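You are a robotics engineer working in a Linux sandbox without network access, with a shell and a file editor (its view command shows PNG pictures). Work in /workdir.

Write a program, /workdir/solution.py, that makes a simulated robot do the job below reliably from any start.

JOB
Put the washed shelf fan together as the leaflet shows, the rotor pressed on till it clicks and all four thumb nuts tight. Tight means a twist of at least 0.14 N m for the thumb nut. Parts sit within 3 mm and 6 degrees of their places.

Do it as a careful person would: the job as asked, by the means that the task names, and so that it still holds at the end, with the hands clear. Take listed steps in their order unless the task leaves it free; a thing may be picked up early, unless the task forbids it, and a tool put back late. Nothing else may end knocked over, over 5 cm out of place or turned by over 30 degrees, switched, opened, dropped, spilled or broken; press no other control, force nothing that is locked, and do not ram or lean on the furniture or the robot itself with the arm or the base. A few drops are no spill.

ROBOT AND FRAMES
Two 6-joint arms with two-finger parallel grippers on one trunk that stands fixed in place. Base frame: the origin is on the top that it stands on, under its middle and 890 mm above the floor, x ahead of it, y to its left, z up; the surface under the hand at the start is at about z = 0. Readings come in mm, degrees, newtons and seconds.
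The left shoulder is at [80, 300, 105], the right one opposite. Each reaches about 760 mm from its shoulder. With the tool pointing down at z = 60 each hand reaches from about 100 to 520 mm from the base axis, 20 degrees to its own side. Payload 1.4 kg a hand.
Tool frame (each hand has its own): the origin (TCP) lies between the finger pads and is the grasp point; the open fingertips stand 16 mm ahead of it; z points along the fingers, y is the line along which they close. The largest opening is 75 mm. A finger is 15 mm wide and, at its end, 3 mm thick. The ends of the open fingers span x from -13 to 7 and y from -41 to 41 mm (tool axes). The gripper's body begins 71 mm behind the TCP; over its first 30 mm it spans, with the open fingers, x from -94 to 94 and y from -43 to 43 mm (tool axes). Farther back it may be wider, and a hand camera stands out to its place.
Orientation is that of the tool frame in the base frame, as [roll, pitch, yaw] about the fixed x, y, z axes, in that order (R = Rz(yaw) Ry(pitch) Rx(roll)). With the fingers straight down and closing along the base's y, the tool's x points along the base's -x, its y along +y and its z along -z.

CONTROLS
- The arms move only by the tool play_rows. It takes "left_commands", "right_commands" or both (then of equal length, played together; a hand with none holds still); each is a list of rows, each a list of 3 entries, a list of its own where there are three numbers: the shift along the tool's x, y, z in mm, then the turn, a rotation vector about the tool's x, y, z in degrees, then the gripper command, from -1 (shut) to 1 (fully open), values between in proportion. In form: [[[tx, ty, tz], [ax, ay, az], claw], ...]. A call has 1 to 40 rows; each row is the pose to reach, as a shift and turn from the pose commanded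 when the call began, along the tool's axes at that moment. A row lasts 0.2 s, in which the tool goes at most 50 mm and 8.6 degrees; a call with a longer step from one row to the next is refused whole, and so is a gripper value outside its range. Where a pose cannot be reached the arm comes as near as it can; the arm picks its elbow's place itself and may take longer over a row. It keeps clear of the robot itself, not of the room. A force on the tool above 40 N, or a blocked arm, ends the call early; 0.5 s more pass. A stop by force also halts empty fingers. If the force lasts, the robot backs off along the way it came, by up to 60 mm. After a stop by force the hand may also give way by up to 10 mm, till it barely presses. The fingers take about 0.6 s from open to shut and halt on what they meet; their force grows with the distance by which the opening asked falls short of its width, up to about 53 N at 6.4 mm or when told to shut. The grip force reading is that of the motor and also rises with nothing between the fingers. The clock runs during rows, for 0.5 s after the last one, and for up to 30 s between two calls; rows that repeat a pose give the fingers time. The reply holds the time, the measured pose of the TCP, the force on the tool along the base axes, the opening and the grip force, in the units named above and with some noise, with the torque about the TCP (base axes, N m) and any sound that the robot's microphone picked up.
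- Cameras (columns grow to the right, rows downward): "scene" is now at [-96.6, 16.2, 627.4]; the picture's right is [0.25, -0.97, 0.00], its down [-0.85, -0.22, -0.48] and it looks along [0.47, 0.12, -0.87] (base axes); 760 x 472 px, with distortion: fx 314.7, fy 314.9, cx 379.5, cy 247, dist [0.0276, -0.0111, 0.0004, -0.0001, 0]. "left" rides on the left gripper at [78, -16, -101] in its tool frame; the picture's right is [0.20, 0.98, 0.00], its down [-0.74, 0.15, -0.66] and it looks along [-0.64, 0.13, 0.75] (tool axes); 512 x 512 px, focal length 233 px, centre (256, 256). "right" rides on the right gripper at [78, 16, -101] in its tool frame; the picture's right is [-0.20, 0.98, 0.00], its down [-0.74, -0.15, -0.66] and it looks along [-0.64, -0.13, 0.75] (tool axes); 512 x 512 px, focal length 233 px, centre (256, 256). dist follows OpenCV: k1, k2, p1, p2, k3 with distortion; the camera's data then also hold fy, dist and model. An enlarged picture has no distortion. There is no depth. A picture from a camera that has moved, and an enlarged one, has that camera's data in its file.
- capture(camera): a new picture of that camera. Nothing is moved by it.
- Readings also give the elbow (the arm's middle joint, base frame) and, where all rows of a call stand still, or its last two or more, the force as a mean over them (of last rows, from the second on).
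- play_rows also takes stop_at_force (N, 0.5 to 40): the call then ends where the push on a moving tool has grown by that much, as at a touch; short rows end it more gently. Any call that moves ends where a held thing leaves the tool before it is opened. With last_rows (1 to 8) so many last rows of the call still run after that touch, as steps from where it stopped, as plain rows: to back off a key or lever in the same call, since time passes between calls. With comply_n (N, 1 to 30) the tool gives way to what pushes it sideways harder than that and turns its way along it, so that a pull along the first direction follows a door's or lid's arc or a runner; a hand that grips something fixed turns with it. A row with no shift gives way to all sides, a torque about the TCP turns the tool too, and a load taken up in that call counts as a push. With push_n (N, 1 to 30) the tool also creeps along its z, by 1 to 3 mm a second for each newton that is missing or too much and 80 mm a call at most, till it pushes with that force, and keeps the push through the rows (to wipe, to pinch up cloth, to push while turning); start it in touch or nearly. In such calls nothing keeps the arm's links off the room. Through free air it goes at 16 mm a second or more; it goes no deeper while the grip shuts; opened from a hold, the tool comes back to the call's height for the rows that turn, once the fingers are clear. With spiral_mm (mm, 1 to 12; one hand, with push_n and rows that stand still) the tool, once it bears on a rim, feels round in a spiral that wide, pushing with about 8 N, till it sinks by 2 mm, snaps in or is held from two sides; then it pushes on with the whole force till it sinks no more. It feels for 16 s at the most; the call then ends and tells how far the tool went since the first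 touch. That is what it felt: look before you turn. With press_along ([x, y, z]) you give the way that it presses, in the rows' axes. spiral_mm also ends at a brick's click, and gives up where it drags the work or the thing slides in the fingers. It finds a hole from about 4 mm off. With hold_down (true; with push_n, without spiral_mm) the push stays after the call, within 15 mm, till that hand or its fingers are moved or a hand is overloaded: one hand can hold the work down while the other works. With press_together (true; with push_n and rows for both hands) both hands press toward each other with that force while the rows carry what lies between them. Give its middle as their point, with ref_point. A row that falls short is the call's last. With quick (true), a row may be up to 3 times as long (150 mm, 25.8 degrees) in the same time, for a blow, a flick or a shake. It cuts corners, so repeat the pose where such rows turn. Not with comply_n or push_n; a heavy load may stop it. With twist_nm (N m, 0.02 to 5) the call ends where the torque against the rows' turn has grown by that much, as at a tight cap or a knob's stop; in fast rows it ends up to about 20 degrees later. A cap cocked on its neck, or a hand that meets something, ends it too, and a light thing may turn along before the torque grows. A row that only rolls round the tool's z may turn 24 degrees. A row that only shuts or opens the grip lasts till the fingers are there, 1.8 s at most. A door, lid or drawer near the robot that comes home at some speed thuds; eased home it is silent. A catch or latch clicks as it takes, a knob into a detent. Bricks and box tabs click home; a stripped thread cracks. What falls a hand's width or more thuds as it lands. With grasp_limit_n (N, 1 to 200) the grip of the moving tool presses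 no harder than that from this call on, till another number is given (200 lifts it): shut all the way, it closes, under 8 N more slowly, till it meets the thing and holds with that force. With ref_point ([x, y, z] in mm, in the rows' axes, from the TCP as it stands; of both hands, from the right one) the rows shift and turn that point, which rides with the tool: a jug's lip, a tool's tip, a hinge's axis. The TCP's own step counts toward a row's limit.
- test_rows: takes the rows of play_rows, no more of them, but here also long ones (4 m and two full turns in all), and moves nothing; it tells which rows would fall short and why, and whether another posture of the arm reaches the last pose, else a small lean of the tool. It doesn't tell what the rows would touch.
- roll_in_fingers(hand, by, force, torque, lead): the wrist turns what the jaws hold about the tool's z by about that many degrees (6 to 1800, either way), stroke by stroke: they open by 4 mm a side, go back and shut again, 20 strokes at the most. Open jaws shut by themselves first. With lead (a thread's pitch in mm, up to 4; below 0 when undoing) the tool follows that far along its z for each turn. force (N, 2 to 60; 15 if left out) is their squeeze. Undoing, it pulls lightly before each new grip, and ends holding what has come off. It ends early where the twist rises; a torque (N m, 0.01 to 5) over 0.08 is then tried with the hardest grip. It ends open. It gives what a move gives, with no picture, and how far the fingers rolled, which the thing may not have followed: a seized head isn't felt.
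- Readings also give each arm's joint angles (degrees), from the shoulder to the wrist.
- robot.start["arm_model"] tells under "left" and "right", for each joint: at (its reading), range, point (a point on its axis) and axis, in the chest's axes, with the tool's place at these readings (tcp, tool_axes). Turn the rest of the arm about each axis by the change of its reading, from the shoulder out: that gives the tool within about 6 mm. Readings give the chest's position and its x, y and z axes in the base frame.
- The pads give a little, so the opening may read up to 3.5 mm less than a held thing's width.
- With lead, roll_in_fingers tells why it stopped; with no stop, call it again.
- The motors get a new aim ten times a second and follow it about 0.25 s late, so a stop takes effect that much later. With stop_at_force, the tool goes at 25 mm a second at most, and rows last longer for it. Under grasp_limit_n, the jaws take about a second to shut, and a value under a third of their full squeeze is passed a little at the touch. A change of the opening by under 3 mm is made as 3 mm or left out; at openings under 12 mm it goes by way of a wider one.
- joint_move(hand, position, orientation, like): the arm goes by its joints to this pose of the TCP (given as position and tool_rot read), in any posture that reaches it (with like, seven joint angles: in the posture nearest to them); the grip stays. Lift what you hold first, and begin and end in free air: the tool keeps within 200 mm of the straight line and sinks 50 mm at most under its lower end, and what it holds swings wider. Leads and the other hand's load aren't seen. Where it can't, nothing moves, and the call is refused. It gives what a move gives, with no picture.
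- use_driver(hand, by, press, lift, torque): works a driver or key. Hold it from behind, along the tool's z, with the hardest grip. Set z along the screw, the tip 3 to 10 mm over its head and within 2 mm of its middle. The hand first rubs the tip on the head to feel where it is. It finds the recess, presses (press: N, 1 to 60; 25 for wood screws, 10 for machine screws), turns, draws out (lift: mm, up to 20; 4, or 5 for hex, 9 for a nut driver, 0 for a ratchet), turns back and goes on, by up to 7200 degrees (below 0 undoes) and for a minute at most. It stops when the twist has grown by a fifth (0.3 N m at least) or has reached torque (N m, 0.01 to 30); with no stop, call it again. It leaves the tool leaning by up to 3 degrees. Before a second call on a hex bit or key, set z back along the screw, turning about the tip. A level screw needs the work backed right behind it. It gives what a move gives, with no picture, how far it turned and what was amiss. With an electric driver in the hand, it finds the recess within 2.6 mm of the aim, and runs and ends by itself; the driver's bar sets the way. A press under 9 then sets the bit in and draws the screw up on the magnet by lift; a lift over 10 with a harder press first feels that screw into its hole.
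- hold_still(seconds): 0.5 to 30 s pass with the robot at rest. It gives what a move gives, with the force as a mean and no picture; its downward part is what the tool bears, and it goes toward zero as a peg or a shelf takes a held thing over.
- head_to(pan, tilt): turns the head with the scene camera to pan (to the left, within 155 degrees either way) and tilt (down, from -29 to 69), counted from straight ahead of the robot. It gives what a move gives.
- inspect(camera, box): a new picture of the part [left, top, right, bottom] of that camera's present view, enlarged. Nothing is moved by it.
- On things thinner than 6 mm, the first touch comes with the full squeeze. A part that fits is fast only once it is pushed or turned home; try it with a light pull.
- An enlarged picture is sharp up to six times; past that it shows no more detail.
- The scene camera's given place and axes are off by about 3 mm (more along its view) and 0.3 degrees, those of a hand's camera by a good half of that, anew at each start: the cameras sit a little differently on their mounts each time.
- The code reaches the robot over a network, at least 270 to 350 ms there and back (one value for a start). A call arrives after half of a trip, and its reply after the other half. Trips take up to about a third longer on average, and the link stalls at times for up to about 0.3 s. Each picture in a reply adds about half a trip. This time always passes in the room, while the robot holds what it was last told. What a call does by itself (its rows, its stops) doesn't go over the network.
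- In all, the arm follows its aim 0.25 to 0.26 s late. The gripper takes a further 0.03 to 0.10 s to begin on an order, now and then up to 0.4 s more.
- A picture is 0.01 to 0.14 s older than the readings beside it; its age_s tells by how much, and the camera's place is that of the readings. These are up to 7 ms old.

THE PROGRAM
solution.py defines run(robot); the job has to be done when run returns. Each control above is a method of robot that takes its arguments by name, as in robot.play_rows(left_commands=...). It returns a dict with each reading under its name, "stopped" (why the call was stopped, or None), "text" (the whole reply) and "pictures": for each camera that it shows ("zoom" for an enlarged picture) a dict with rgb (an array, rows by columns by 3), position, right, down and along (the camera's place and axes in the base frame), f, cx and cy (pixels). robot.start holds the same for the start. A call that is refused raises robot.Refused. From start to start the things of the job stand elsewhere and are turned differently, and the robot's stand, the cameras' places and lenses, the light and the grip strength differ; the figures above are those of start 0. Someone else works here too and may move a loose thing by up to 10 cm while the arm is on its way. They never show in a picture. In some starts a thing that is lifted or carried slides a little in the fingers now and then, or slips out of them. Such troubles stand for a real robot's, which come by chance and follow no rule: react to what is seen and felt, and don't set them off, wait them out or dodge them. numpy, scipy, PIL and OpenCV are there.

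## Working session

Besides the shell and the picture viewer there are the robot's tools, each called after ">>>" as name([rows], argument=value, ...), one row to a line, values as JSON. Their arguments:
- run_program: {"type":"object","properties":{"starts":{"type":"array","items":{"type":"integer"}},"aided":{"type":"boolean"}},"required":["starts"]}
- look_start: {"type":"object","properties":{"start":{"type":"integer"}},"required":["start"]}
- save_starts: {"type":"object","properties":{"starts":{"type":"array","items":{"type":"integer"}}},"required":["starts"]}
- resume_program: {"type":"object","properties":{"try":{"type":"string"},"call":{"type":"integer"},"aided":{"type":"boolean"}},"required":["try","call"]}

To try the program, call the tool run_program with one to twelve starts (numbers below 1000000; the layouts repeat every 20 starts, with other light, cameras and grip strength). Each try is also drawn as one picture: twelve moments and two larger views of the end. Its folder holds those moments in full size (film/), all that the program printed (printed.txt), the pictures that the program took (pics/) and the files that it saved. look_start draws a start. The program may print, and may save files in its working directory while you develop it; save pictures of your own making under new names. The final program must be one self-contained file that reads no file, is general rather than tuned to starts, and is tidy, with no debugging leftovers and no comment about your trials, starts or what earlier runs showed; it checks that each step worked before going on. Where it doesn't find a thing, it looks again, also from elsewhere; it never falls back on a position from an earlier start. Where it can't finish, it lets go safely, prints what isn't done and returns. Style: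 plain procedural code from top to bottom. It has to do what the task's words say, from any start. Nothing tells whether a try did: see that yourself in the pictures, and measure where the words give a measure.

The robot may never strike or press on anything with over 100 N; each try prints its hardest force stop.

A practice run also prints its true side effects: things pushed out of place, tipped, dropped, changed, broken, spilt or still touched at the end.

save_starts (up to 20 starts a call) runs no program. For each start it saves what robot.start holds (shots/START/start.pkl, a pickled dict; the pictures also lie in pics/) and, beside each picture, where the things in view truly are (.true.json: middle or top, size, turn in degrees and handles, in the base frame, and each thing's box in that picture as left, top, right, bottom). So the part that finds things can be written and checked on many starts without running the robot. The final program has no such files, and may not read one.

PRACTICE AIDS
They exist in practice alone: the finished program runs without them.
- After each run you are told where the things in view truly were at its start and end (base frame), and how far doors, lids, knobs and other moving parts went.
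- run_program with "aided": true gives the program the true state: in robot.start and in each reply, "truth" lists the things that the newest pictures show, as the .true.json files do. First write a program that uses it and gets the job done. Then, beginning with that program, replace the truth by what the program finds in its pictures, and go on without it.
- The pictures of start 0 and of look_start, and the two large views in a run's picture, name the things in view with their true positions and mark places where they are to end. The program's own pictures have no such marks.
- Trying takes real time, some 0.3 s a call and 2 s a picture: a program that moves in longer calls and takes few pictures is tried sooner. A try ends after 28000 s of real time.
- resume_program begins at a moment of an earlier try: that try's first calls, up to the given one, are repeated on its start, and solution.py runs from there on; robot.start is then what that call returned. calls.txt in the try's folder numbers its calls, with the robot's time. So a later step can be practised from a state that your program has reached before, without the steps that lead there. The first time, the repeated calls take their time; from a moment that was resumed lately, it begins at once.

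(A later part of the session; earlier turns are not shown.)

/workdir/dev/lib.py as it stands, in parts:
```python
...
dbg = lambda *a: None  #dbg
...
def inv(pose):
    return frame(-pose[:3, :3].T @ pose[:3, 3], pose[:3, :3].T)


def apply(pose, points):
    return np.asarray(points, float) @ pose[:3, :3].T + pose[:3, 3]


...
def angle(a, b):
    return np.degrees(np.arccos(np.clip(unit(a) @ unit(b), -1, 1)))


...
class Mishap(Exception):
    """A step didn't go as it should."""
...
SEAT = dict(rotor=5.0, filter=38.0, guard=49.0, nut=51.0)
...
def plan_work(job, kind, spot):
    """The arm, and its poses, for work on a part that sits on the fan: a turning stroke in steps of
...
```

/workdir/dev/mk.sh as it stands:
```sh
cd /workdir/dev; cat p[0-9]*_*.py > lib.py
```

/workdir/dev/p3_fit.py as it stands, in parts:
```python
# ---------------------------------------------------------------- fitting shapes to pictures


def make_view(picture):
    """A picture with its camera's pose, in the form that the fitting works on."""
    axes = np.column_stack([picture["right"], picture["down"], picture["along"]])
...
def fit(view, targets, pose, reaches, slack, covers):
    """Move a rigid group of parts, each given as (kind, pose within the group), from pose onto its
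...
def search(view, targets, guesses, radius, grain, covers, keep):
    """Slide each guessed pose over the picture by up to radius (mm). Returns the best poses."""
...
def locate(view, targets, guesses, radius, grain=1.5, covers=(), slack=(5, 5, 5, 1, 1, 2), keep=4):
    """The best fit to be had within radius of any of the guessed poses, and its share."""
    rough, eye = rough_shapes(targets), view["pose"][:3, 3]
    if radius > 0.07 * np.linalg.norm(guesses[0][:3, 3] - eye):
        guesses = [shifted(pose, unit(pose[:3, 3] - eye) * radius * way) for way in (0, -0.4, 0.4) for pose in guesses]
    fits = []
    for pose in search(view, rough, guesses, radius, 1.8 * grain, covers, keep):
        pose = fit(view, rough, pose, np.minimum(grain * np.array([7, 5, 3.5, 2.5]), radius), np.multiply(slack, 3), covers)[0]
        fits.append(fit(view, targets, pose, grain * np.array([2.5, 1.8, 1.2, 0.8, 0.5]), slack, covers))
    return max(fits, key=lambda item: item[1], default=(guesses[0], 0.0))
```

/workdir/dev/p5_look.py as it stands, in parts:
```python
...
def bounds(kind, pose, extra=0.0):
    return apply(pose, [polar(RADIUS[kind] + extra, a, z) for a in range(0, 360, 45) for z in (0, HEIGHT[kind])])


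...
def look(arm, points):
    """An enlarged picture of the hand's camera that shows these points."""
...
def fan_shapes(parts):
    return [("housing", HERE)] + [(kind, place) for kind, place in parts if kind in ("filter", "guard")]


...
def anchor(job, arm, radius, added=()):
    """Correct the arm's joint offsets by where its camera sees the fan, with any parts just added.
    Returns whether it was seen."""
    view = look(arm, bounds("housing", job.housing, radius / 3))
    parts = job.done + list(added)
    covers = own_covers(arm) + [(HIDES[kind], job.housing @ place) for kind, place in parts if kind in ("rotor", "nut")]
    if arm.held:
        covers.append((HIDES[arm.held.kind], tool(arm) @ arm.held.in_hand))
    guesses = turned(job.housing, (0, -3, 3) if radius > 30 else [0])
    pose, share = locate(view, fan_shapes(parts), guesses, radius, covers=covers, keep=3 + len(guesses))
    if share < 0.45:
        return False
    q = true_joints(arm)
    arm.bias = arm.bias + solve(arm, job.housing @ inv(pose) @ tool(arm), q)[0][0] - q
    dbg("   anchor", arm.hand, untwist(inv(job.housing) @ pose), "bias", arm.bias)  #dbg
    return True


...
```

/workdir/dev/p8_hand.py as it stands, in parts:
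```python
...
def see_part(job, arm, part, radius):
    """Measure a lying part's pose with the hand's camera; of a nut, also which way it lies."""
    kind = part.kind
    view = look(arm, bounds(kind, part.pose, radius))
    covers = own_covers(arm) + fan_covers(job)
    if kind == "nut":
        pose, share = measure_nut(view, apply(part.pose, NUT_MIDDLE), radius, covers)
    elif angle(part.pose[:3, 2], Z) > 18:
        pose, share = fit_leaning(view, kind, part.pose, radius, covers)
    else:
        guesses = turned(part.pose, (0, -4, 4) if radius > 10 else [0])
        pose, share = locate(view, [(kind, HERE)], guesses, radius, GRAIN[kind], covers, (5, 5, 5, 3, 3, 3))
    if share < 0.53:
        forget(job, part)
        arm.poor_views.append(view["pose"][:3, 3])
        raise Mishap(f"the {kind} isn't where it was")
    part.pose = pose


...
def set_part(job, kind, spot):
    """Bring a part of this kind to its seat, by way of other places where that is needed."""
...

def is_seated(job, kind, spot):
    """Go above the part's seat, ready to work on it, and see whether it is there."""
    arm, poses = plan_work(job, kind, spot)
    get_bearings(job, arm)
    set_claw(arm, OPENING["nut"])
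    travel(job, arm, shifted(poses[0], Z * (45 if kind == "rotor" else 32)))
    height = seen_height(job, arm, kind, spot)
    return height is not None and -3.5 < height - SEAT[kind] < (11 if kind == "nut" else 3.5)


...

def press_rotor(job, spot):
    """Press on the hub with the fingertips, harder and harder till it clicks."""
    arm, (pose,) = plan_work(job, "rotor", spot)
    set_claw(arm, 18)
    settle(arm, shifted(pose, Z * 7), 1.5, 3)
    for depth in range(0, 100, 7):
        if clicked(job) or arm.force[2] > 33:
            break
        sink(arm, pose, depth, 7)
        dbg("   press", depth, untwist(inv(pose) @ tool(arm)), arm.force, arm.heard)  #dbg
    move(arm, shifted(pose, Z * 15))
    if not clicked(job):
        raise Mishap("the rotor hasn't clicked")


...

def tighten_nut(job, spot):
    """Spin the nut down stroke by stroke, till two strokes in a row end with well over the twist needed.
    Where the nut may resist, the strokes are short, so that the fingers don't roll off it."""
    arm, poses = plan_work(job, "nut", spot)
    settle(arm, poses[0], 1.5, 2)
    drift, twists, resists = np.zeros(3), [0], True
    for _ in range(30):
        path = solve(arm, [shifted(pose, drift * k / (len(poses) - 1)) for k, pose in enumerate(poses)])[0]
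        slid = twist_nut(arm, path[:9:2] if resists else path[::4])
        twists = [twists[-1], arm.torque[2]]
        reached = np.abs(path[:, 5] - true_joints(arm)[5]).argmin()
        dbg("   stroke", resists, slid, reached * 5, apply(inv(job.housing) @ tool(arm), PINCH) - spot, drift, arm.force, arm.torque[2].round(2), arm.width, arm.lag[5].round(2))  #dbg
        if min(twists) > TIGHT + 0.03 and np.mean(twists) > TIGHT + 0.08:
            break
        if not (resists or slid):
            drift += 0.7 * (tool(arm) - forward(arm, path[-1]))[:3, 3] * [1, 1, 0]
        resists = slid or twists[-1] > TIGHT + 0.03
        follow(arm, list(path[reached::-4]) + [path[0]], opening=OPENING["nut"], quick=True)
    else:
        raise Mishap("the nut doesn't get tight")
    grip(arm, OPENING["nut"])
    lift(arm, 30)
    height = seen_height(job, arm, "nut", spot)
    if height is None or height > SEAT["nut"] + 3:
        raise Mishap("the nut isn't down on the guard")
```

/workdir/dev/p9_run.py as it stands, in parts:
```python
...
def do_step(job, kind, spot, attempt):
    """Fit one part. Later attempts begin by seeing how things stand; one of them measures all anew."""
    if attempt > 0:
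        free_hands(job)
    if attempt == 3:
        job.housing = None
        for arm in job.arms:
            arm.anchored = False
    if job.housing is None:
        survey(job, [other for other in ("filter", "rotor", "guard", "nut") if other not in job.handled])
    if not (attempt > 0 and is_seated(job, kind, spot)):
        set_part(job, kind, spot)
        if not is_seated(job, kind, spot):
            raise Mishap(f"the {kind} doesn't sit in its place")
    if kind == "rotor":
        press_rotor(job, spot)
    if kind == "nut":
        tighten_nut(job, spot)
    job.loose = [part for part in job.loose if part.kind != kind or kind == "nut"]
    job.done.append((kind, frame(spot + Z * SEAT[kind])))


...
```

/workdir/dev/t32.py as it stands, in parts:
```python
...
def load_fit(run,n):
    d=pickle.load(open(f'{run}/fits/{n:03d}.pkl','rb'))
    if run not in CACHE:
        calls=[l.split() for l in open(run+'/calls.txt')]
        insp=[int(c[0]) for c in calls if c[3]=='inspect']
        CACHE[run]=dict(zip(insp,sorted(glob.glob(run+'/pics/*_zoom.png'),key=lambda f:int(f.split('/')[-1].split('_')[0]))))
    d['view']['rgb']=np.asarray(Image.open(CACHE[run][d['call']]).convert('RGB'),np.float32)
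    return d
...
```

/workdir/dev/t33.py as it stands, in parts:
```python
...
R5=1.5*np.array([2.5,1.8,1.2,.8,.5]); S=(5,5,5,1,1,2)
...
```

View /workdir/pics/m.png

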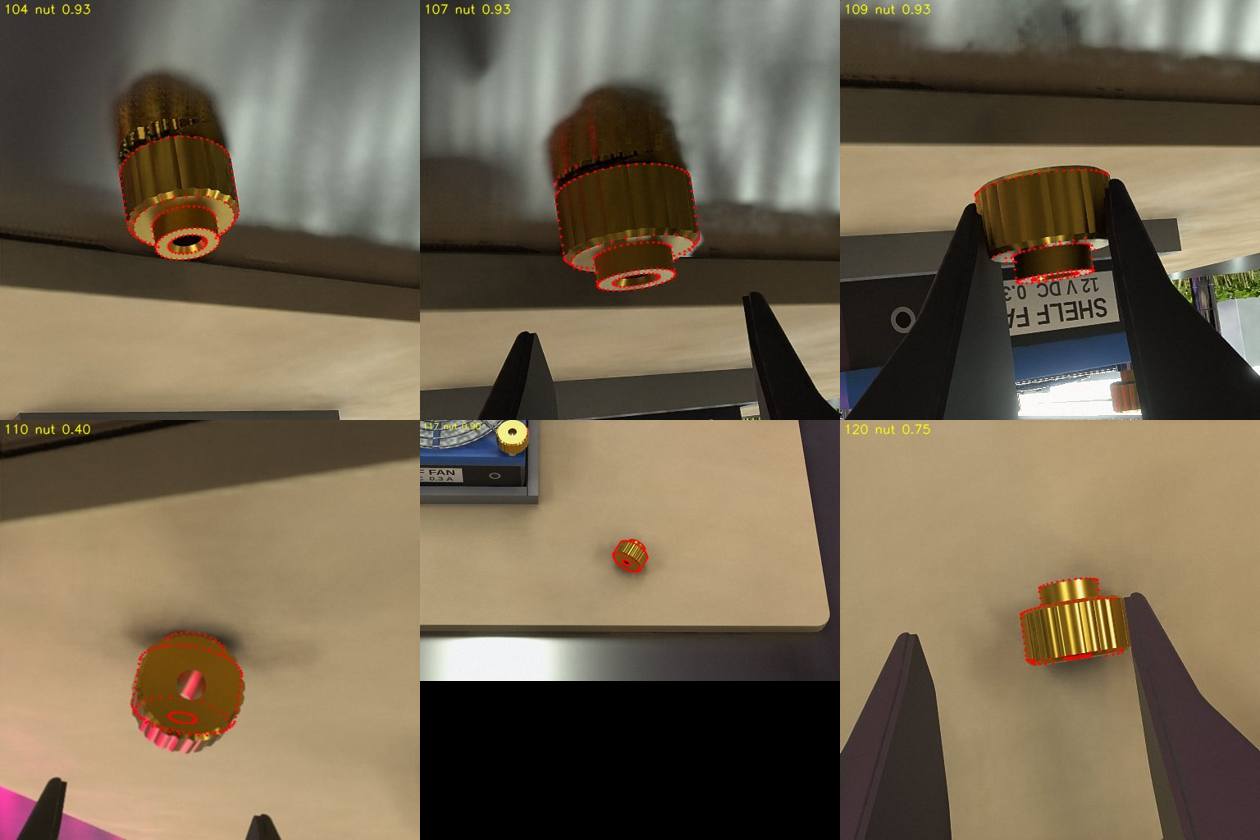

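```bash
cd /workdir/dev; cp p*.py old/v4/; python - <<'E'
def sub(p,*pairs):
    s=open(p).read()
    for a,b in pairs:
        assert s.count(a)==1,(p,a)
        s=s.replace(a,b)
    open(p,'w').write(s)
sub('p3_fit.py',
('''# ---------------------------------------------------------------- fitting shapes to pictures

''','''# ---------------------------------------------------------------- fitting shapes to pictures

ROUGH, FINE = np.array([7, 5, 3.5, 2.5]), np.array([2.5, 1.8, 1.2, 0.8, 0.5])

'''),
("np.minimum(grain * np.array([7, 5, 3.5, 2.5]), radius)","np.minimum(grain * ROUGH, radius)"),
("grain * np.array([2.5, 1.8, 1.2, 0.8, 0.5])","grain * FINE"))
sub('p5_look.py',
('''    Returns whether it was seen."""
    view = look(arm, bounds("housing"''','''    The guard has play on the studs, so in the end either it or what lies under it is gone by.
    Returns whether the fan was seen."""
    view = look(arm, bounds("housing"'''),
('''    pose, share = locate(view, fan_shapes(parts), guesses, radius, covers=covers, keep=3 + len(guesses))
    if share < 0.45:
''','''    shapes = fan_shapes(parts)
    pose, share = locate(view, shapes, guesses, radius, covers=covers, keep=3 + len(guesses))
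    if "guard" in dict(shapes):
        covers.append((guard_solid, pose @ shapes[-1][1]))
        shapes = shapes[-1:] if "guard" in dict(job.done) else shapes[:-1]
        pose, share = fit(view, shapes, pose, 1.5 * FINE, (5, 5, 5, 1, 1, 2), covers)
        dbg("      refined", round(share, 2))  #dbg
    if share < 0.48:
'''))
sub('p8_hand.py',
("GRAIN[kind], covers, (5, 5, 5, 3, 3, 3))","GRAIN[kind], covers, (5, 5, 5, 3, 3, 3), 3 * len(guesses) + 1)"),
('''def is_seated(job, kind, spot):
    """Go above the part's seat, ready to work on it, and see whether it is there."""
''','''def check_seat(job, kind, spot):
    """Go above the part's seat and look. If the part sits there, returns the arm and its poses for work on it."""
'''),
('''    return height is not None and -3.5 < height - SEAT[kind] < (11 if kind == "nut" else 3.5)
''','''    seated = height is not None and -3.5 < height - SEAT[kind] < (11 if kind == "nut" else 3.5)
    return (arm, poses) if seated else None
'''),
('''def press_rotor(job, spot):
''','''def press_rotor(job, arm, poses):
'''),
('''    arm, (pose,) = plan_work(job, "rotor", spot)
''','''    pose, = poses
'''),
('''def tighten_nut(job, spot):
''','''def tighten_nut(job, arm, poses, spot):
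'''),
('''    arm, poses = plan_work(job, "nut", spot)
    settle''','''    settle'''),
('''height > SEAT["nut"] + 3:''','''height > SEAT["nut"] + 3.8:'''))
sub('p9_run.py',
('''    if not (attempt > 0 and is_seated(job, kind, spot)):
        set_part(job, kind, spot)
        if not is_seated(job, kind, spot):
            raise Mishap(f"the {kind} doesn't sit in its place")
    if kind == "rotor":
        press_rotor(job, spot)
    if kind == "nut":
        tighten_nut(job, spot)
''','''    work = check_seat(job, kind, spot) if attempt > 0 else None
    if work is None:
        set_part(job, kind, spot)
        work = check_seat(job, kind, spot)
    if work is None:
        raise Mishap(f"the {kind} doesn't sit in its place")
    if kind == "rotor":
        press_rotor(job, *work)
    if kind == "nut":
        tighten_nut(job, *work, spot)
'''))
E
sh mk.sh; grep -n "is_seated" p*.py; sed -n '/^def anchor/,/return True/p' p5_look.py
cat > t36.py <<'E'
from t32 import *
from t33 import R5,S
def cases():
    out=[]
    for f in sorted(glob.glob('/workdir/runs/02[79]_start*/log.txt')):
        L=open(f).read().splitlines()
        for i,l in enumerate(L):
            if 'seen guard' in l: out.append((f[:-8],int(re.search(r'fit (\d+)',L[i-1])[1]),l))
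    return out
def one(c):
    run,n,l=c
    a,b=load_fit(run,n-1),load_fit(run,n)
    tg,_,_,_,cov=a['args'][:5]
    g=a['view']['pose']@inv(b['view']['pose'])@b['pose']
    P,s=fit(a['view'],tg[:-1],a['pose'],R5,S,list(cov)+[(guard_solid,a['pose']@tg[-1][1])])
    return [a['share'],s,b['share'],*apply(inv(a['pose']),g[:3,3]),*apply(inv(P),g[:3,3]),angle(P[:3,2],g[:3,2])]
if __name__=='__main__':
    R=np.array(Pool(2).map(one,cases())); print(np.percentile(R,[0,10,50,90,100],axis=0))
E
python t36.py
```

```text
def anchor(job, arm, radius, added=()):
    """Correct the arm's joint offsets by where its camera sees the fan, with any parts just added.
    The guard has play on the studs, so in the end either it or what lies under it is gone by.
    Returns whether the fan was seen."""
    view = look(arm, bounds("housing", job.housing, radius / 3))
    parts = job.done + list(added)
    covers = own_covers(arm) + [(HIDES[kind], job.housing @ place) for kind, place in parts if kind in ("rotor", "nut")]
    if arm.held:
        covers.append((HIDES[arm.held.kind], tool(arm) @ arm.held.in_hand))
    guesses = turned(job.housing, (0, -3, 3) if radius > 30 else [0])
    shapes = fan_shapes(parts)
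    pose, share = locate(view, shapes, guesses, radius, covers=covers, keep=3 + len(guesses))
    if "guard" in dict(shapes):
        covers.append((guard_solid, pose @ shapes[-1][1]))
        shapes = shapes[-1:] if "guard" in dict(job.done) else shapes[:-1]
        pose, share = fit(view, shapes, pose, 1.5 * FINE, (5, 5, 5, 1, 1, 2), covers)
        dbg("      refined", round(share, 2))  #dbg
    if share < 0.48:
        return False
    q = true_joints(arm)
    arm.bias = arm.bias + solve(arm, job.housing @ inv(pose) @ tool(arm), q)[0][0] - q
    dbg("   anchor", arm.hand, untwist(inv(job.housing) @ pose), "bias", arm.bias)  #dbg
    return True
[[ 0.52  0.51  0.7  -0.24 -1.04 47.68 -0.64 -1.17 48.53  0.3 ]
 [ 0.54  0.57  0.74 -0.05 -0.2  47.94 -0.05 -0.54 49.1   0.35]
 [ 0.63  0.63  0.78  0.16 -0.   48.95  0.64  0.04 49.45  0.65]
 [ 0.69  0.68  0.81  0.74  0.32 49.28  1.17  0.67 49.78  0.82]
 [ 0.72  0.71  0.82  0.95  0.94 49.55  1.67  1.   49.84  0.91]]
```

```bash
cd /workdir/dev; python - <<'E'
def sub(p,*pairs):
    s=open(p).read()
    for a,b in pairs:
        assert s.count(a)==1,(p,a)
        s=s.replace(a,b)
    open(p,'w').write(s)
sub('p5_look.py',
('''    The guard has play on the studs, so in the end either it or what lies under it is gone by.
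    Returns whether the fan was seen."""''','''    The parts have play against each other, so once the guard is on, it alone counts.
    Returns whether the fan was seen."""'''),
('''        covers.append((guard_solid, pose @ shapes[-1][1]))
        shapes = shapes[-1:] if "guard" in dict(job.done) else shapes[:-1]
        pose, share = fit(view, shapes, pose, 1.5 * FINE, (5, 5, 5, 1, 1, 2), covers)
''','''        by_guard, share = fit(view, shapes[-1:], pose, 1.5 * FINE, (5, 5, 5, 1, 1, 2), covers)
        pose = by_guard if "guard" in dict(job.done) else pose
'''))
E
sh mk.sh; cd ..; python - <<'E'
import glob,re
for f in sorted(glob.glob('runs/029_start*/log.txt')):
    L=open(f).read().splitlines()
    out=[];cur=[]
    for l in L:
        m=re.search(r'stroke (\w+) (\w+) (\d+) .*\] (-?[\d.]+) ([\d.]+) (-?[\d.]+)$',l)
        if m:
            cur.append(('R' if m[1]=='True' else '')+('s%s'%m[3] if m[2]=='True' else '')+':'+m[4])
        elif 'DONE nut' in l or ('MISHAP' in l and cur):
            out.append('%d '%len(cur)+' '.join(cur[-4:])+(' !!' if 'MISHAP' in l else '')); cur=[]
    print(f[5:17],' | '.join(out[:5]))
E
grep -h "gate" runs/029_start*/log.txt | awk '{print $4, ($5=="[0." && $6=="0.]")?"first":"retry"}' | sort | uniq -c; grep -h "\[play_rows\]" runs/029_start*/log.txt runs/027_start*/log.txt | cut -c15-150 | sed 's/[0-9]\+/N/g' | sort | uniq -c | sort -rn
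```

```text
029_start100 13 :0.01 :0.09 :0.42 R:0.2 | 13 :0.08 :0.05 :0.21 R:0.4 | 13 :0.02 :0.02 :0.3 R:0.22 | 13 :0.01 :0.03 :0.22 R:0.35
029_start101 13 :0.05 :0.0 :0.38 R:0.2 | 13 :0.07 :-0.04 :0.35 R:0.23 | 17 :0.15 :0.17 :0.18 R:0.36 | 13 :0.03 :0.05 :0.39 R:0.19
029_start102 13 :0.06 :0.04 :0.28 R:0.24 | 13 :0.06 :0.09 :0.18 R:0.38 !! | 2 R:0.35 R:0.37 !! | 2 R:0.38 R:0.38 !! | 2 R:0.36 R:0.4 !!
029_start104 13 :0.02 :0.04 :0.34 R:0.2 | 13 :0.03 :0.06 :0.49 R:0.22 | 13 :0.1 :0.06 :0.31 R:0.42 | 13 :0.06 :0.01 :0.36 R:0.44
029_start105 13 :0.05 :0.06 :0.42 R:0.3 | 20 :0.05 :0.05 :0.29 R:0.54 | 13 :0.07 :0.09 :0.53 R:0.3 | 13 :0.04 :0.09 :0.28 R:0.42
029_start107 13 :0.05 :0.04 :0.38 R:0.24 | 13 :0.06 :0.07 :0.34 R:0.23 | 13 :0.05 :0.03 :0.35 R:0.23 | 13 :0.07 :0.02 :0.31 R:0.34
029_start109 13 :0.02 :0.06 :0.23 R:0.42 | 13 :0.0 :0.08 :0.25 R:0.23 | 13 :0.03 :0.0 :0.28 R:0.32 | 17 :0.14 :0.17 :0.19 R:0.35
029_start111 19 :0.35 R:0.16 :0.43 R:0.18 | 15 :0.16 :0.15 :0.18 R:0.4 !! | 2 R:0.4 R:0.44 | 13 :0.04 :-0.01 :0.21 R:0.3 | 13 :0.01 :0.12 :0.48 R:0.18
029_start113 13 :0.03 :0.01 :0.4 R:0.29 | 13 :0.04 :0.04 :0.33 R:0.45 | 13 :0.03 :0.01 :0.38 R:0.25 | 13 :0.03 :0.03 :0.35 R:0.21
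029_start114 12 :0.07 :0.06 :0.06 :0.42 !! | 2 R:0.24 R:0.22 | 13 :0.08 :0.06 :0.26 R:0.4 | 13 :0.01 :0.06 :0.4 R:0.31 | 21 :0.01 :0.11 :0.32 R:0.18
029_start115 13 :0.02 :0.05 :0.35 R:0.18 | 13 :-0.01 :0.07 :0.4 R:0.22 | 13 :0.06 :0.01 :0.33 R:0.33 | 13 :0.08 :0.0 :0.24 R:0.41
029_start119 13 :0.06 :0.05 :0.24 R:0.41 | 13 :0.01 :0.04 :0.42 R:0.2 !! | 2 R:0.2 R:0.16 !! | 4 R:0.21 R:0.2 R:0.22 R:0.25 !! | 2 R:0.29 R:0.22 !!
     13 22 first
     14 34 first
      7 34 retry
     68 64 first
     17 64 retry
     24  [play_rows] None ['heard: snap']
      2  [play_rows] stopped in row N (left hand): the held thing left the tool; the commanded pose is now the measured one []
      1  [play_rows] None ['the left forearm leant on something, up to N N']
      1  [play_rows] None ['right hand out of reach, approached as far as the arm can: row N (row N: the arm would meet the other arm; short b
      1  [play_rows] None ['left hand out of reach, approached as far as the arm can: row N (row N: the arm would meet the other arm; short by N
      1  [play_rows] None ["right hand out of reach, approached as far as the arm can: row N (row N: the arm can't take that pose from this post
```

>>> run_program(starts=[122,139,131,134,120,123,126,128,130,132,136,137])

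```text
start 122: the program ran to its end; ended at 894 s after 388 calls; force stops 0; side effects: none; picture: runs/030_start122/film.png
truly, at the start (base frame, mm): dust filter middle [224.0, -198.0, 18.0], turned 145.0 degrees; wire guard middle [422.0, -210.0, 20.0], turned -95.0 degrees; seven-vane rotor middle [294.0, 224.0, 27.0], turned 148.0 degrees; thumb nut middle [533.0, 180.0, 8.0], turned 46.0 degrees; thumb nut middle [206.0, 69.0, 20.0], turned 142.0 degrees; thumb nut middle [420.0, 260.0, 8.0], turned -15.0 degrees; thumb nut middle [397.0, 160.0, 20.0], turned -45.0 degrees; misting bottle middle [239.0, 463.0, 114.0], turned 170.0 degrees; fan leaflet middle [597.0, -100.0, 133.0], turned -90.0 degrees; fan housing middle [340.0, -30.0, 44.0], turned -90.0 degrees; fan work board middle [340.0, -30.0, 12.0], turned -90.0 degrees
truly, at the end (base frame, mm): dust filter middle [339.0, -31.0, 55.0], turned 179.0 degrees; wire guard middle [340.0, -30.0, 69.0], turned -91.0 degrees; seven-vane rotor middle [340.0, -30.0, 32.0], turned 117.0 degrees; thumb nut middle [288.0, 23.0, 71.0], turned -72.0 degrees; thumb nut middle [287.0, -82.0, 71.0], turned 59.0 degrees; thumb nut middle [392.0, -83.0, 71.0], turned 103.0 degrees; thumb nut middle [393.0, 22.0, 71.0], turned -130.0 degrees; misting bottle trigger middle [269.0, 458.0, 184.0], turned to -0.0 degrees (shut 0.0, open 20.0); misting bottle middle [239.0, 463.0, 114.0], turned 170.0 degrees
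truly, parts that move: misting bottle trigger turns from 0 (shut) to 20 (open) degrees: -0 at the start, -0 to -0 on the way, -0 at the end
Trouble with the nut: the nut isn't where it was.
Trouble with the nut: stopped in row 28 (left hand): the held thing left the tool; the commanded pose is now the measured one.
The fan is put together.

start 139: the program ran to its end; ended at 792 s after 361 calls; force stops 0; side effects: none; picture: runs/030_start139/film.png
truly, at the start (base frame, mm): dust filter middle [230.0, -209.0, 18.0], turned -127.0 degrees; wire guard middle [422.0, -210.0, 20.0], turned -95.0 degrees; seven-vane rotor middle [360.0, 194.0, 27.0], turned -20.0 degrees; thumb nut middle [426.0, 74.0, 20.0], turned 10.0 degrees; thumb nut middle [454.0, 225.0, 20.0], turned -95.0 degrees; thumb nut middle [250.0, 51.0, 20.0], turned -79.0 degrees; thumb nut middle [464.0, 122.0, 20.0], turned -168.0 degrees; misting bottle middle [239.0, 463.0, 114.0], turned 170.0 degrees; fan leaflet middle [597.0, -100.0, 133.0], turned -90.0 degrees; fan housing middle [340.0, -30.0, 44.0], turned -90.0 degrees; fan work board middle [340.0, -30.0, 12.0], turned -90.0 degrees
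truly, at the end (base frame, mm): dust filter middle [339.0, -31.0, 55.0], turned -91.0 degrees; wire guard middle [340.0, -31.0, 69.0], turned -91.0 degrees; seven-vane rotor middle [340.0, -30.0, 32.0], turned -44.0 degrees; thumb nut middle [288.0, 23.0, 71.0], turned -81.0 degrees; thumb nut middle [393.0, 22.0, 71.0], turned -180.0 degrees; thumb nut middle [287.0, -82.0, 71.0], turned 164.0 degrees; thumb nut middle [392.0, -83.0, 71.0], turned 113.0 degrees; misting bottle trigger middle [269.0, 458.0, 184.0], turned to -0.0 degrees (shut 0.0, open 20.0); misting bottle middle [239.0, 463.0, 114.0], turned 170.0 degrees
truly, parts that move: misting bottle trigger turns from 0 (shut) to 20 (open) degrees: -0 at the start, -0 to -0 on the way, -0 at the end
The fan is put together.

start 131: the program ran to its end; ended at 878 s after 388 calls; force stops 0; side effects: none; picture: runs/030_start131/film.png
truly, at the start (base frame, mm): dust filter middle [181.0, -125.0, 18.0], turned 5.0 degrees; wire guard middle [344.0, -124.0, 20.0], turned 162.0 degrees; seven-vane rotor middle [301.0, 266.0, 27.0], turned 21.0 degrees; thumb nut middle [148.0, 0.0, 8.0], turned -9.0 degrees; thumb nut middle [190.0, 136.0, 20.0], turned 64.0 degrees; thumb nut middle [247.0, 171.0, 20.0], turned 21.0 degrees; thumb nut middle [447.0, 322.0, 20.0], turned 91.0 degrees; fan housing middle [340.0, 70.0, 44.0], turned -90.0 degrees; fan work board middle [340.0, 70.0, 12.0], turned -90.0 degrees; misting bottle trigger middle [269.0, 558.0, 184.0], turned to -0.0 degrees (shut 0.0, open 20.0); misting bottle middle [239.0, 563.0, 114.0], turned 170.0 degrees; fan leaflet middle [597.0, 0.0, 133.0], turned -90.0 degrees
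truly, at the end (base frame, mm): dust filter middle [340.0, 70.0, 55.0], turned 89.0 degrees; wire guard middle [340.0, 70.0, 69.0], turned 179.0 degrees; seven-vane rotor middle [340.0, 70.0, 32.0], turned -22.0 degrees; thumb nut middle [392.0, 17.0, 71.0], turned 137.0 degrees; thumb nut middle [288.0, 123.0, 71.0], turned -12.0 degrees; thumb nut middle [393.0, 122.0, 71.0], turned -67.0 degrees; thumb nut middle [287.0, 18.0, 71.0], turned -12.0 degrees; misting bottle trigger middle [269.0, 558.0, 184.0], turned to -0.0 degrees (shut 0.0, open 20.0); misting bottle middle [239.0, 563.0, 114.0], turned 170.0 degrees; fan housing middle [340.0, 70.0, 44.0], turned -91.0 degrees
truly, parts that move: misting bottle trigger turns from 0 (shut) to 20 (open) degrees: -0 at the start, -0 to -0 on the way, -0 at the end
The fan is put together.

start 134: the program ran to its end; ended at 826 s after 369 calls; force stops 0; side effects: none; picture: runs/030_start134/film.png
truly, at the start (base frame, mm): dust filter middle [220.0, -162.0, 18.0], turned 55.0 degrees; wire guard middle [422.0, -110.0, 20.0], turned -95.0 degrees; seven-vane rotor middle [203.0, 207.0, 27.0], turned 13.0 degrees; thumb nut middle [451.0, 270.0, 20.0], turned 58.0 degrees; thumb nut middle [414.0, 160.0, 20.0], turned -94.0 degrees; thumb nut middle [493.0, 277.0, 20.0], turned -46.0 degrees; thumb nut middle [384.0, 295.0, 20.0], turned 77.0 degrees; fan housing middle [340.0, 70.0, 44.0], turned -90.0 degrees; fan work board middle [340.0, 70.0, 12.0], turned -90.0 degrees; misting bottle trigger middle [269.0, 558.0, 184.0], turned to -0.0 degrees (shut 0.0, open 20.0); misting bottle middle [239.0, 563.0, 114.0], turned 170.0 degrees; fan leaflet middle [597.0, 0.0,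 133.0], turned -90.0 degrees
truly, at the end (base frame, mm): dust filter middle [340.0, 70.0, 55.0], turned 89.0 degrees; wire guard middle [340.0, 71.0, 69.0], turned -91.0 degrees; thumb nut middle [393.0, 122.0, 71.0], turned -36.0 degrees; thumb nut middle [392.0, 17.0, 71.0], turned 78.0 degrees; thumb nut middle [288.0, 123.0, 71.0], turned -170.0 degrees; thumb nut middle [287.0, 18.0, 71.0], turned -34.0 degrees; misting bottle trigger middle [269.0, 558.0, 184.0], turned to -0.0 degrees (shut 0.0, open 20.0); misting bottle middle [239.0, 563.0, 114.0], turned 170.0 degrees; fan housing middle [340.0, 70.0, 44.0], turned -91.0 degrees
truly, parts that move: misting bottle trigger turns from 0 (shut) to 20 (open) degrees: -0 at the start, -0 to -0 on the way, -0 at the end
Trouble with the nut: the nut isn't where it was.
The fan is put together.

start 120: the program ran to its end; ended at 861 s after 375 calls; force stops 0; side effects: none; picture: runs/030_start120/film.png
truly, at the start (base frame, mm): dust filter middle [212.0, -210.0, 18.0], turned -86.0 degrees; wire guard middle [143.0, -23.0, 19.0], turned 101.0 degrees; seven-vane rotor middle [167.0, 161.0, 27.0], turned 45.0 degrees; thumb nut middle [319.0, 150.0, 20.0], turned -132.0 degrees; thumb nut middle [443.0, 216.0, 20.0], turned -31.0 degrees; thumb nut middle [377.0, 29.0, 20.0], turned -171.0 degrees; thumb nut middle [417.0, 109.0, 20.0], turned -126.0 degrees; fan leaflet middle [547.0, -100.0, 133.0], turned -90.0 degrees; misting bottle trigger middle [219.0, 458.0, 184.0], turned to -0.0 degrees (shut 0.0, open 20.0); misting bottle middle [189.0, 463.0, 114.0], turned 170.0 degrees; fan housing middle [290.0, -30.0, 44.0], turned -90.0 degrees; fan work board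 middle [290.0, -30.0, 12.0], turned -90.0 degrees
truly, at the end (base frame, mm): dust filter middle [290.0, -30.0, 55.0], turned -91.0 degrees; wire guard middle [290.0, -30.0, 69.0], turned 89.0 degrees; thumb nut middle [237.0, -82.0, 71.0], turned 145.0 degrees; thumb nut middle [343.0, 22.0, 71.0], turned -116.0 degrees; thumb nut middle [342.0, -83.0, 71.0], turned 101.0 degrees; thumb nut middle [238.0, 23.0, 71.0], turned -174.0 degrees; misting bottle trigger middle [219.0, 458.0, 184.0], turned to -0.0 degrees (shut 0.0, open 20.0); misting bottle middle [189.0, 463.0, 114.0], turned 170.0 degrees; fan leaflet middle [547.0, -100.0, 133.0], turned -90.0 degrees; fan housing middle [290.0, -30.0, 44.0], turned -91.0 degrees
truly, parts that move: misting bottle trigger turns from 0 (shut) to 20 (open) degrees: -0 at the start, -0 to -0 on the way, -0 at the end
Trouble with the nut: the nut isn't where it was.
The fan is put together.

start 123: the program ran to its end; ended at 809 s after 360 calls; force stops 0; side effects: none; picture: runs/030_start123/film.png
truly, at the start (base frame, mm): dust filter middle [174.0, -146.0, 17.0], turned -93.0 degrees; wire guard middle [415.0, -150.0, 20.0], turned 95.0 degrees; seven-vane rotor middle [184.0, 78.0, 27.0], turned -84.0 degrees; thumb nut middle [444.0, 57.0, 20.0], turned 176.0 degrees; thumb nut middle [194.0, 198.0, 20.0], turned -169.0 degrees; thumb nut middle [352.0, 278.0, 20.0], turned 5.0 degrees; thumb nut middle [292.0, 303.0, 20.0], turned -85.0 degrees; fan housing middle [340.0, 70.0, 44.0], turned -90.0 degrees; fan work board middle [340.0, 70.0, 12.0], turned -90.0 degrees; misting bottle trigger middle [269.0, 558.0, 184.0], turned to -0.0 degrees (shut 0.0, open 20.0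); misting bottle middle [239.0, 563.0, 114.0], turned 170.0 degrees; fan leaflet middle [597.0, 0.0, 133.0], turned -90.0 degrees
truly, at the end (base frame, mm): dust filter middle [340.0, 70.0, 55.0], turned 0.0 degrees; wire guard middle [340.0, 70.0, 69.0], turned 90.0 degrees; thumb nut middle [393.0, 122.0, 71.0], turned 129.0 degrees; thumb nut middle [392.0, 17.0, 71.0], turned -85.0 degrees; thumb nut middle [287.0, 17.0, 71.0], turned -89.0 degrees; thumb nut middle [288.0, 122.0, 71.0], turned 176.0 degrees; misting bottle middle [239.0, 563.0, 114.0], turned 170.0 degrees; fan housing middle [340.0, 70.0, 44.0], turned -90.0 degrees; fan work board middle [340.0, 70.0, 12.0], turned -90.0 degrees
truly, parts that move: misting bottle trigger turns from 0 (shut) to 20 (open) degrees: -0 at the start, -0 to -0 on the way, -0 at the end
The fan is put together.

start 126: the program ran to its end; ended at 926 s after 405 calls; force stops 0; side effects: none; picture: runs/030_start126/film.png
truly, at the start (base frame, mm): dust filter middle [246.0, -230.0, 18.0], turned -52.0 degrees; wire guard middle [416.0, -175.0, 20.0], turned 178.0 degrees; seven-vane rotor middle [191.0, 165.0, 27.0], turned -110.0 degrees; thumb nut middle [222.0, -49.0, 20.0], turned 31.0 degrees; thumb nut middle [563.0, 154.0, 10.0], turned -15.0 degrees; thumb nut middle [254.0, 49.0, 20.0], turned -174.0 degrees; thumb nut middle [371.0, 85.0, 20.0], turned 75.0 degrees; misting bottle middle [239.0, 463.0, 114.0], turned 170.0 degrees; fan leaflet middle [597.0, -100.0, 133.0], turned -90.0 degrees; fan housing middle [340.0, -30.0, 44.0], turned -90.0 degrees; fan work board middle [340.0, -30.0, 12.0], turned -90.0 degrees
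truly, at the end (base frame, mm): dust filter middle [339.0, -31.0, 55.0], turned -1.0 degrees; wire guard middle [339.0, -31.0, 69.0], turned 179.0 degrees; thumb nut middle [287.0, -82.0, 71.0], turned -73.0 degrees; thumb nut middle [392.0, -83.0, 71.0], turned 130.0 degrees; thumb nut middle [288.0, 23.0, 71.0], turned 79.0 degrees; thumb nut middle [393.0, 22.0, 71.0], turned 3.0 degrees; misting bottle trigger middle [269.0, 458.0, 184.0], turned to -0.0 degrees (shut 0.0, open 20.0); misting bottle middle [239.0, 463.0, 114.0], turned 170.0 degrees
truly, parts that move: misting bottle trigger turns from 0 (shut) to 20 (open) degrees: -0 at the start, -0 to -0 on the way, -0 at the end
Trouble with the guard: stopped in row 7 (right hand): the held thing left the tool; the commanded pose is now the measured one.
The fan is put together.

start 128: the program ran to its end; ended at 866 s after 390 calls; force stops 0; side effects: none; picture: runs/030_start128/film.png
truly, at the start (base frame, mm): dust filter middle [128.0, -119.0, 17.0], turned -16.0 degrees; wire guard middle [372.0, -160.0, 20.0], turned -95.0 degrees; seven-vane rotor middle [154.0, 67.0, 27.0], turned -80.0 degrees; thumb nut middle [180.0, 206.0, 20.0], turned 125.0 degrees; thumb nut middle [396.0, 237.0, 20.0], turned 16.0 degrees; thumb nut middle [423.0, 42.0, 20.0], turned 169.0 degrees; thumb nut middle [264.0, 218.0, 20.0], turned 177.0 degrees; misting bottle trigger middle [219.0, 508.0, 184.0], turned to -0.0 degrees (shut 0.0, open 20.0); fan leaflet middle [547.0, -50.0, 133.0], turned -90.0 degrees; fan housing middle [290.0, 20.0, 44.0], turned -90.0 degrees; misting bottle middle [189.0, 513.0, 114.0], turned 170.0 degrees; fan work board middle [290.0, 20.0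, 12.0], turned -90.0 degrees
truly, at the end (base frame, mm): dust filter middle [291.0, 19.0, 55.0], turned 0.0 degrees; wire guard middle [291.0, 19.0, 69.0], turned -90.0 degrees; thumb nut middle [343.0, -33.0, 71.0], turned 35.0 degrees; thumb nut middle [238.0, -33.0, 71.0], turned -92.0 degrees; thumb nut middle [238.0, 72.0, 71.0], turned 121.0 degrees; thumb nut middle [343.0, 72.0, 71.0], turned 91.0 degrees; misting bottle trigger middle [219.0, 508.0, 184.0], turned to -0.0 degrees (shut 0.0, open 20.0); misting bottle middle [189.0, 513.0, 114.0], turned 170.0 degrees
truly, parts that move: misting bottle trigger turns from 0 (shut) to 20 (open) degrees: -0 at the start, -0 to -0 on the way, -0 at the end
Trouble with the nut: the nut isn't where it was.
The fan is put together.

start 130: the program ran to its end; ended at 745 s after 335 calls; force stops 0; side effects: none; picture: runs/030_start130/film.png
truly, at the start (base frame, mm): dust filter middle [244.0, -247.0, 18.0], turned -147.0 degrees; wire guard middle [422.0, -210.0, 20.0], turned -95.0 degrees; seven-vane rotor middle [173.0, 134.0, 26.0], turned 151.0 degrees; thumb nut middle [298.0, 90.0, 20.0], turned 169.0 degrees; thumb nut middle [478.0, 227.0, 20.0], turned -175.0 degrees; thumb nut middle [246.0, -66.0, 20.0], turned -120.0 degrees; thumb nut middle [376.0, 70.0, 20.0], turned 12.0 degrees; misting bottle middle [239.0, 463.0, 114.0], turned 170.0 degrees; fan leaflet middle [597.0, -100.0, 133.0], turned -90.0 degrees; fan housing middle [340.0, -30.0, 44.0], turned -90.0 degrees; fan work board middle [340.0, -30.0, 12.0], turned -90.0 degrees
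truly, at the end (base frame, mm): dust filter middle [340.0, -31.0, 55.0], turned -91.0 degrees; wire guard middle [340.0, -31.0, 69.0], turned -91.0 degrees; thumb nut middle [287.0, -82.0, 71.0], turned 95.0 degrees; thumb nut middle [393.0, 22.0, 71.0], turned 100.0 degrees; thumb nut middle [392.0, -83.0, 71.0], turned -174.0 degrees; thumb nut middle [288.0, 23.0, 71.0], turned -154.0 degrees; misting bottle trigger middle [269.0, 458.0, 184.0], turned to -0.0 degrees (shut 0.0, open 20.0); misting bottle middle [239.0, 463.0, 114.0], turned 170.0 degrees
truly, parts that move: misting bottle trigger turns from 0 (shut) to 20 (open) degrees: -0 at the start, -0 to -0 on the way, -0 at the end
The fan is put together.

start 132: the program ran to its end; ended at 843 s after 375 calls; force stops 0; side effects: none; picture: runs/030_start132/film.png
truly, at the start (base frame, mm): dust filter middle [212.0, -380.0, 18.0], turned 129.0 degrees; wire guard middle [401.0, -363.0, 20.0], turned -129.0 degrees; seven-vane rotor middle [237.0, 103.0, 27.0], turned 20.0 degrees; thumb nut middle [539.0, 102.0, 8.0], turned -170.0 degrees; thumb nut middle [199.0, -10.0, 20.0], turned -30.0 degrees; thumb nut middle [336.0, 38.0, 20.0], turned -14.0 degrees; thumb nut middle [201.0, -59.0, 20.0], turned -93.0 degrees; misting bottle trigger middle [269.0, 358.0, 184.0], turned to -0.0 degrees (shut 0.0, open 20.0); misting bottle middle [239.0, 363.0, 114.0], turned 170.0 degrees; fan housing middle [340.0, -130.0, 44.0], turned -90.0 degrees; fan work board middle [340.0, -130.0, 12.0], turned -90.0 degrees; fan leaflet middle [597.0, -200.0, 133.0], turned -90.0 degrees
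truly, at the end (base frame, mm): dust filter middle [340.0, -130.0, 55.0], turned 89.0 degrees; wire guard middle [341.0, -131.0, 69.0], turned -91.0 degrees; thumb nut middle [392.0, -183.0, 71.0], turned 22.0 degrees; thumb nut middle [393.0, -78.0, 71.0], turned -107.0 degrees; thumb nut middle [288.0, -77.0, 71.0], turned -67.0 degrees; thumb nut middle [287.0, -182.0, 71.0], turned -173.0 degrees; misting bottle trigger middle [269.0, 358.0, 184.0], turned to -0.0 degrees (shut 0.0, open 20.0); misting bottle middle [239.0, 363.0, 114.0], turned 170.0 degrees; fan housing middle [340.0, -130.0, 44.0], turned -91.0 degrees; fan leaflet middle [597.0, -200.0, 133.0], turned -90.0 degrees; fan work board middle [340.0, -130.0, 12.0], turned -90.0 degrees
truly, parts that move: misting bottle trigger turns from 0 (shut) to 20 (open) degrees: -0 at the start, -0 to -0 on the way, -0 at the end
The fan is put together.

start 136: the program ran to its end; ended at 897 s after 402 calls; force stops 0; side effects: none; picture: runs/030_start136/film.png
truly, at the start (base frame, mm): dust filter middle [232.0, -185.0, 18.0], turned -165.0 degrees; wire guard middle [422.0, -210.0, 20.0], turned -95.0 degrees; seven-vane rotor middle [280.0, 195.0, 27.0], turned 139.0 degrees; thumb nut middle [249.0, 21.0, 20.0], turned -159.0 degrees; thumb nut middle [186.0, 63.0, 20.0], turned 70.0 degrees; thumb nut middle [245.0, -50.0, 20.0], turned 175.0 degrees; thumb nut middle [518.0, 187.0, 10.0], turned -86.0 degrees; misting bottle middle [239.0, 463.0, 114.0], turned 170.0 degrees; fan leaflet middle [597.0, -100.0, 133.0], turned -90.0 degrees; fan housing middle [340.0, -30.0, 44.0], turned -90.0 degrees; fan work board middle [340.0, -30.0, 12.0], turned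 -90.0 degrees
truly, at the end (base frame, mm): dust filter middle [340.0, -30.0, 55.0], turned 179.0 degrees; wire guard middle [341.0, -30.0, 69.0], turned -91.0 degrees; seven-vane rotor middle [340.0, -30.0, 32.0], turned 117.0 degrees; thumb nut middle [393.0, 22.0, 71.0], turned 103.0 degrees; thumb nut middle [287.0, -82.0, 71.0], turned -17.0 degrees; thumb nut middle [288.0, 23.0, 71.0], turned 116.0 degrees; thumb nut middle [392.0, -83.0, 71.0], turned 19.0 degrees; misting bottle trigger middle [269.0, 458.0, 184.0], turned to -0.0 degrees (shut 0.0, open 20.0); misting bottle middle [239.0, 463.0, 114.0], turned 170.0 degrees
truly, parts that move: misting bottle trigger turns from 0 (shut) to 20 (open) degrees: -0 at the start, -0 to -0 on the way, -0 at the end
The fan is put together.

start 137: the program ran to its end; ended at 887 s after 406 calls; force stops 0; side effects: none; picture: runs/030_start137/film.png
truly, at the start (base frame, mm): dust filter middle [235.0, -255.0, 18.0], turned 39.0 degrees; wire guard middle [422.0, -210.0, 20.0], turned -95.0 degrees; seven-vane rotor middle [299.0, 133.0, 27.0], turned 89.0 degrees; thumb nut middle [193.0, -90.0, 20.0], turned 100.0 degrees; thumb nut middle [150.0, 140.0, 8.0], turned -106.0 degrees; thumb nut middle [196.0, 57.0, 20.0], turned 168.0 degrees; thumb nut middle [195.0, 9.0, 20.0], turned 26.0 degrees; fan leaflet middle [597.0, -100.0, 133.0], turned -90.0 degrees; fan housing middle [340.0, -30.0, 44.0], turned -90.0 degrees; fan work board middle [340.0, -30.0, 12.0], turned -90.0 degrees
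truly, at the end (base frame, mm): dust filter middle [340.0, -30.0, 55.0], turned 90.0 degrees; wire guard middle [340.0, -30.0, 69.0], turned -90.0 degrees; seven-vane rotor middle [340.0, -30.0, 32.0], turned 80.0 degrees; thumb nut middle [288.0, 23.0, 71.0], turned 79.0 degrees; thumb nut middle [392.0, -83.0, 71.0], turned -104.0 degrees; thumb nut middle [393.0, 22.0, 71.0], turned 135.0 degrees; thumb nut middle [287.0, -82.0, 71.0], turned -43.0 degrees; misting bottle trigger middle [269.0, 458.0, 184.0], turned to -0.0 degrees (shut 0.0, open 20.0); misting bottle middle [239.0, 463.0, 114.0], turned 170.0 degrees
truly, parts that move: misting bottle trigger turns from 0 (shut) to 20 (open) degrees: -0 at the start, -0 to -0 on the way, -0 at the end
The fan is put together.
```

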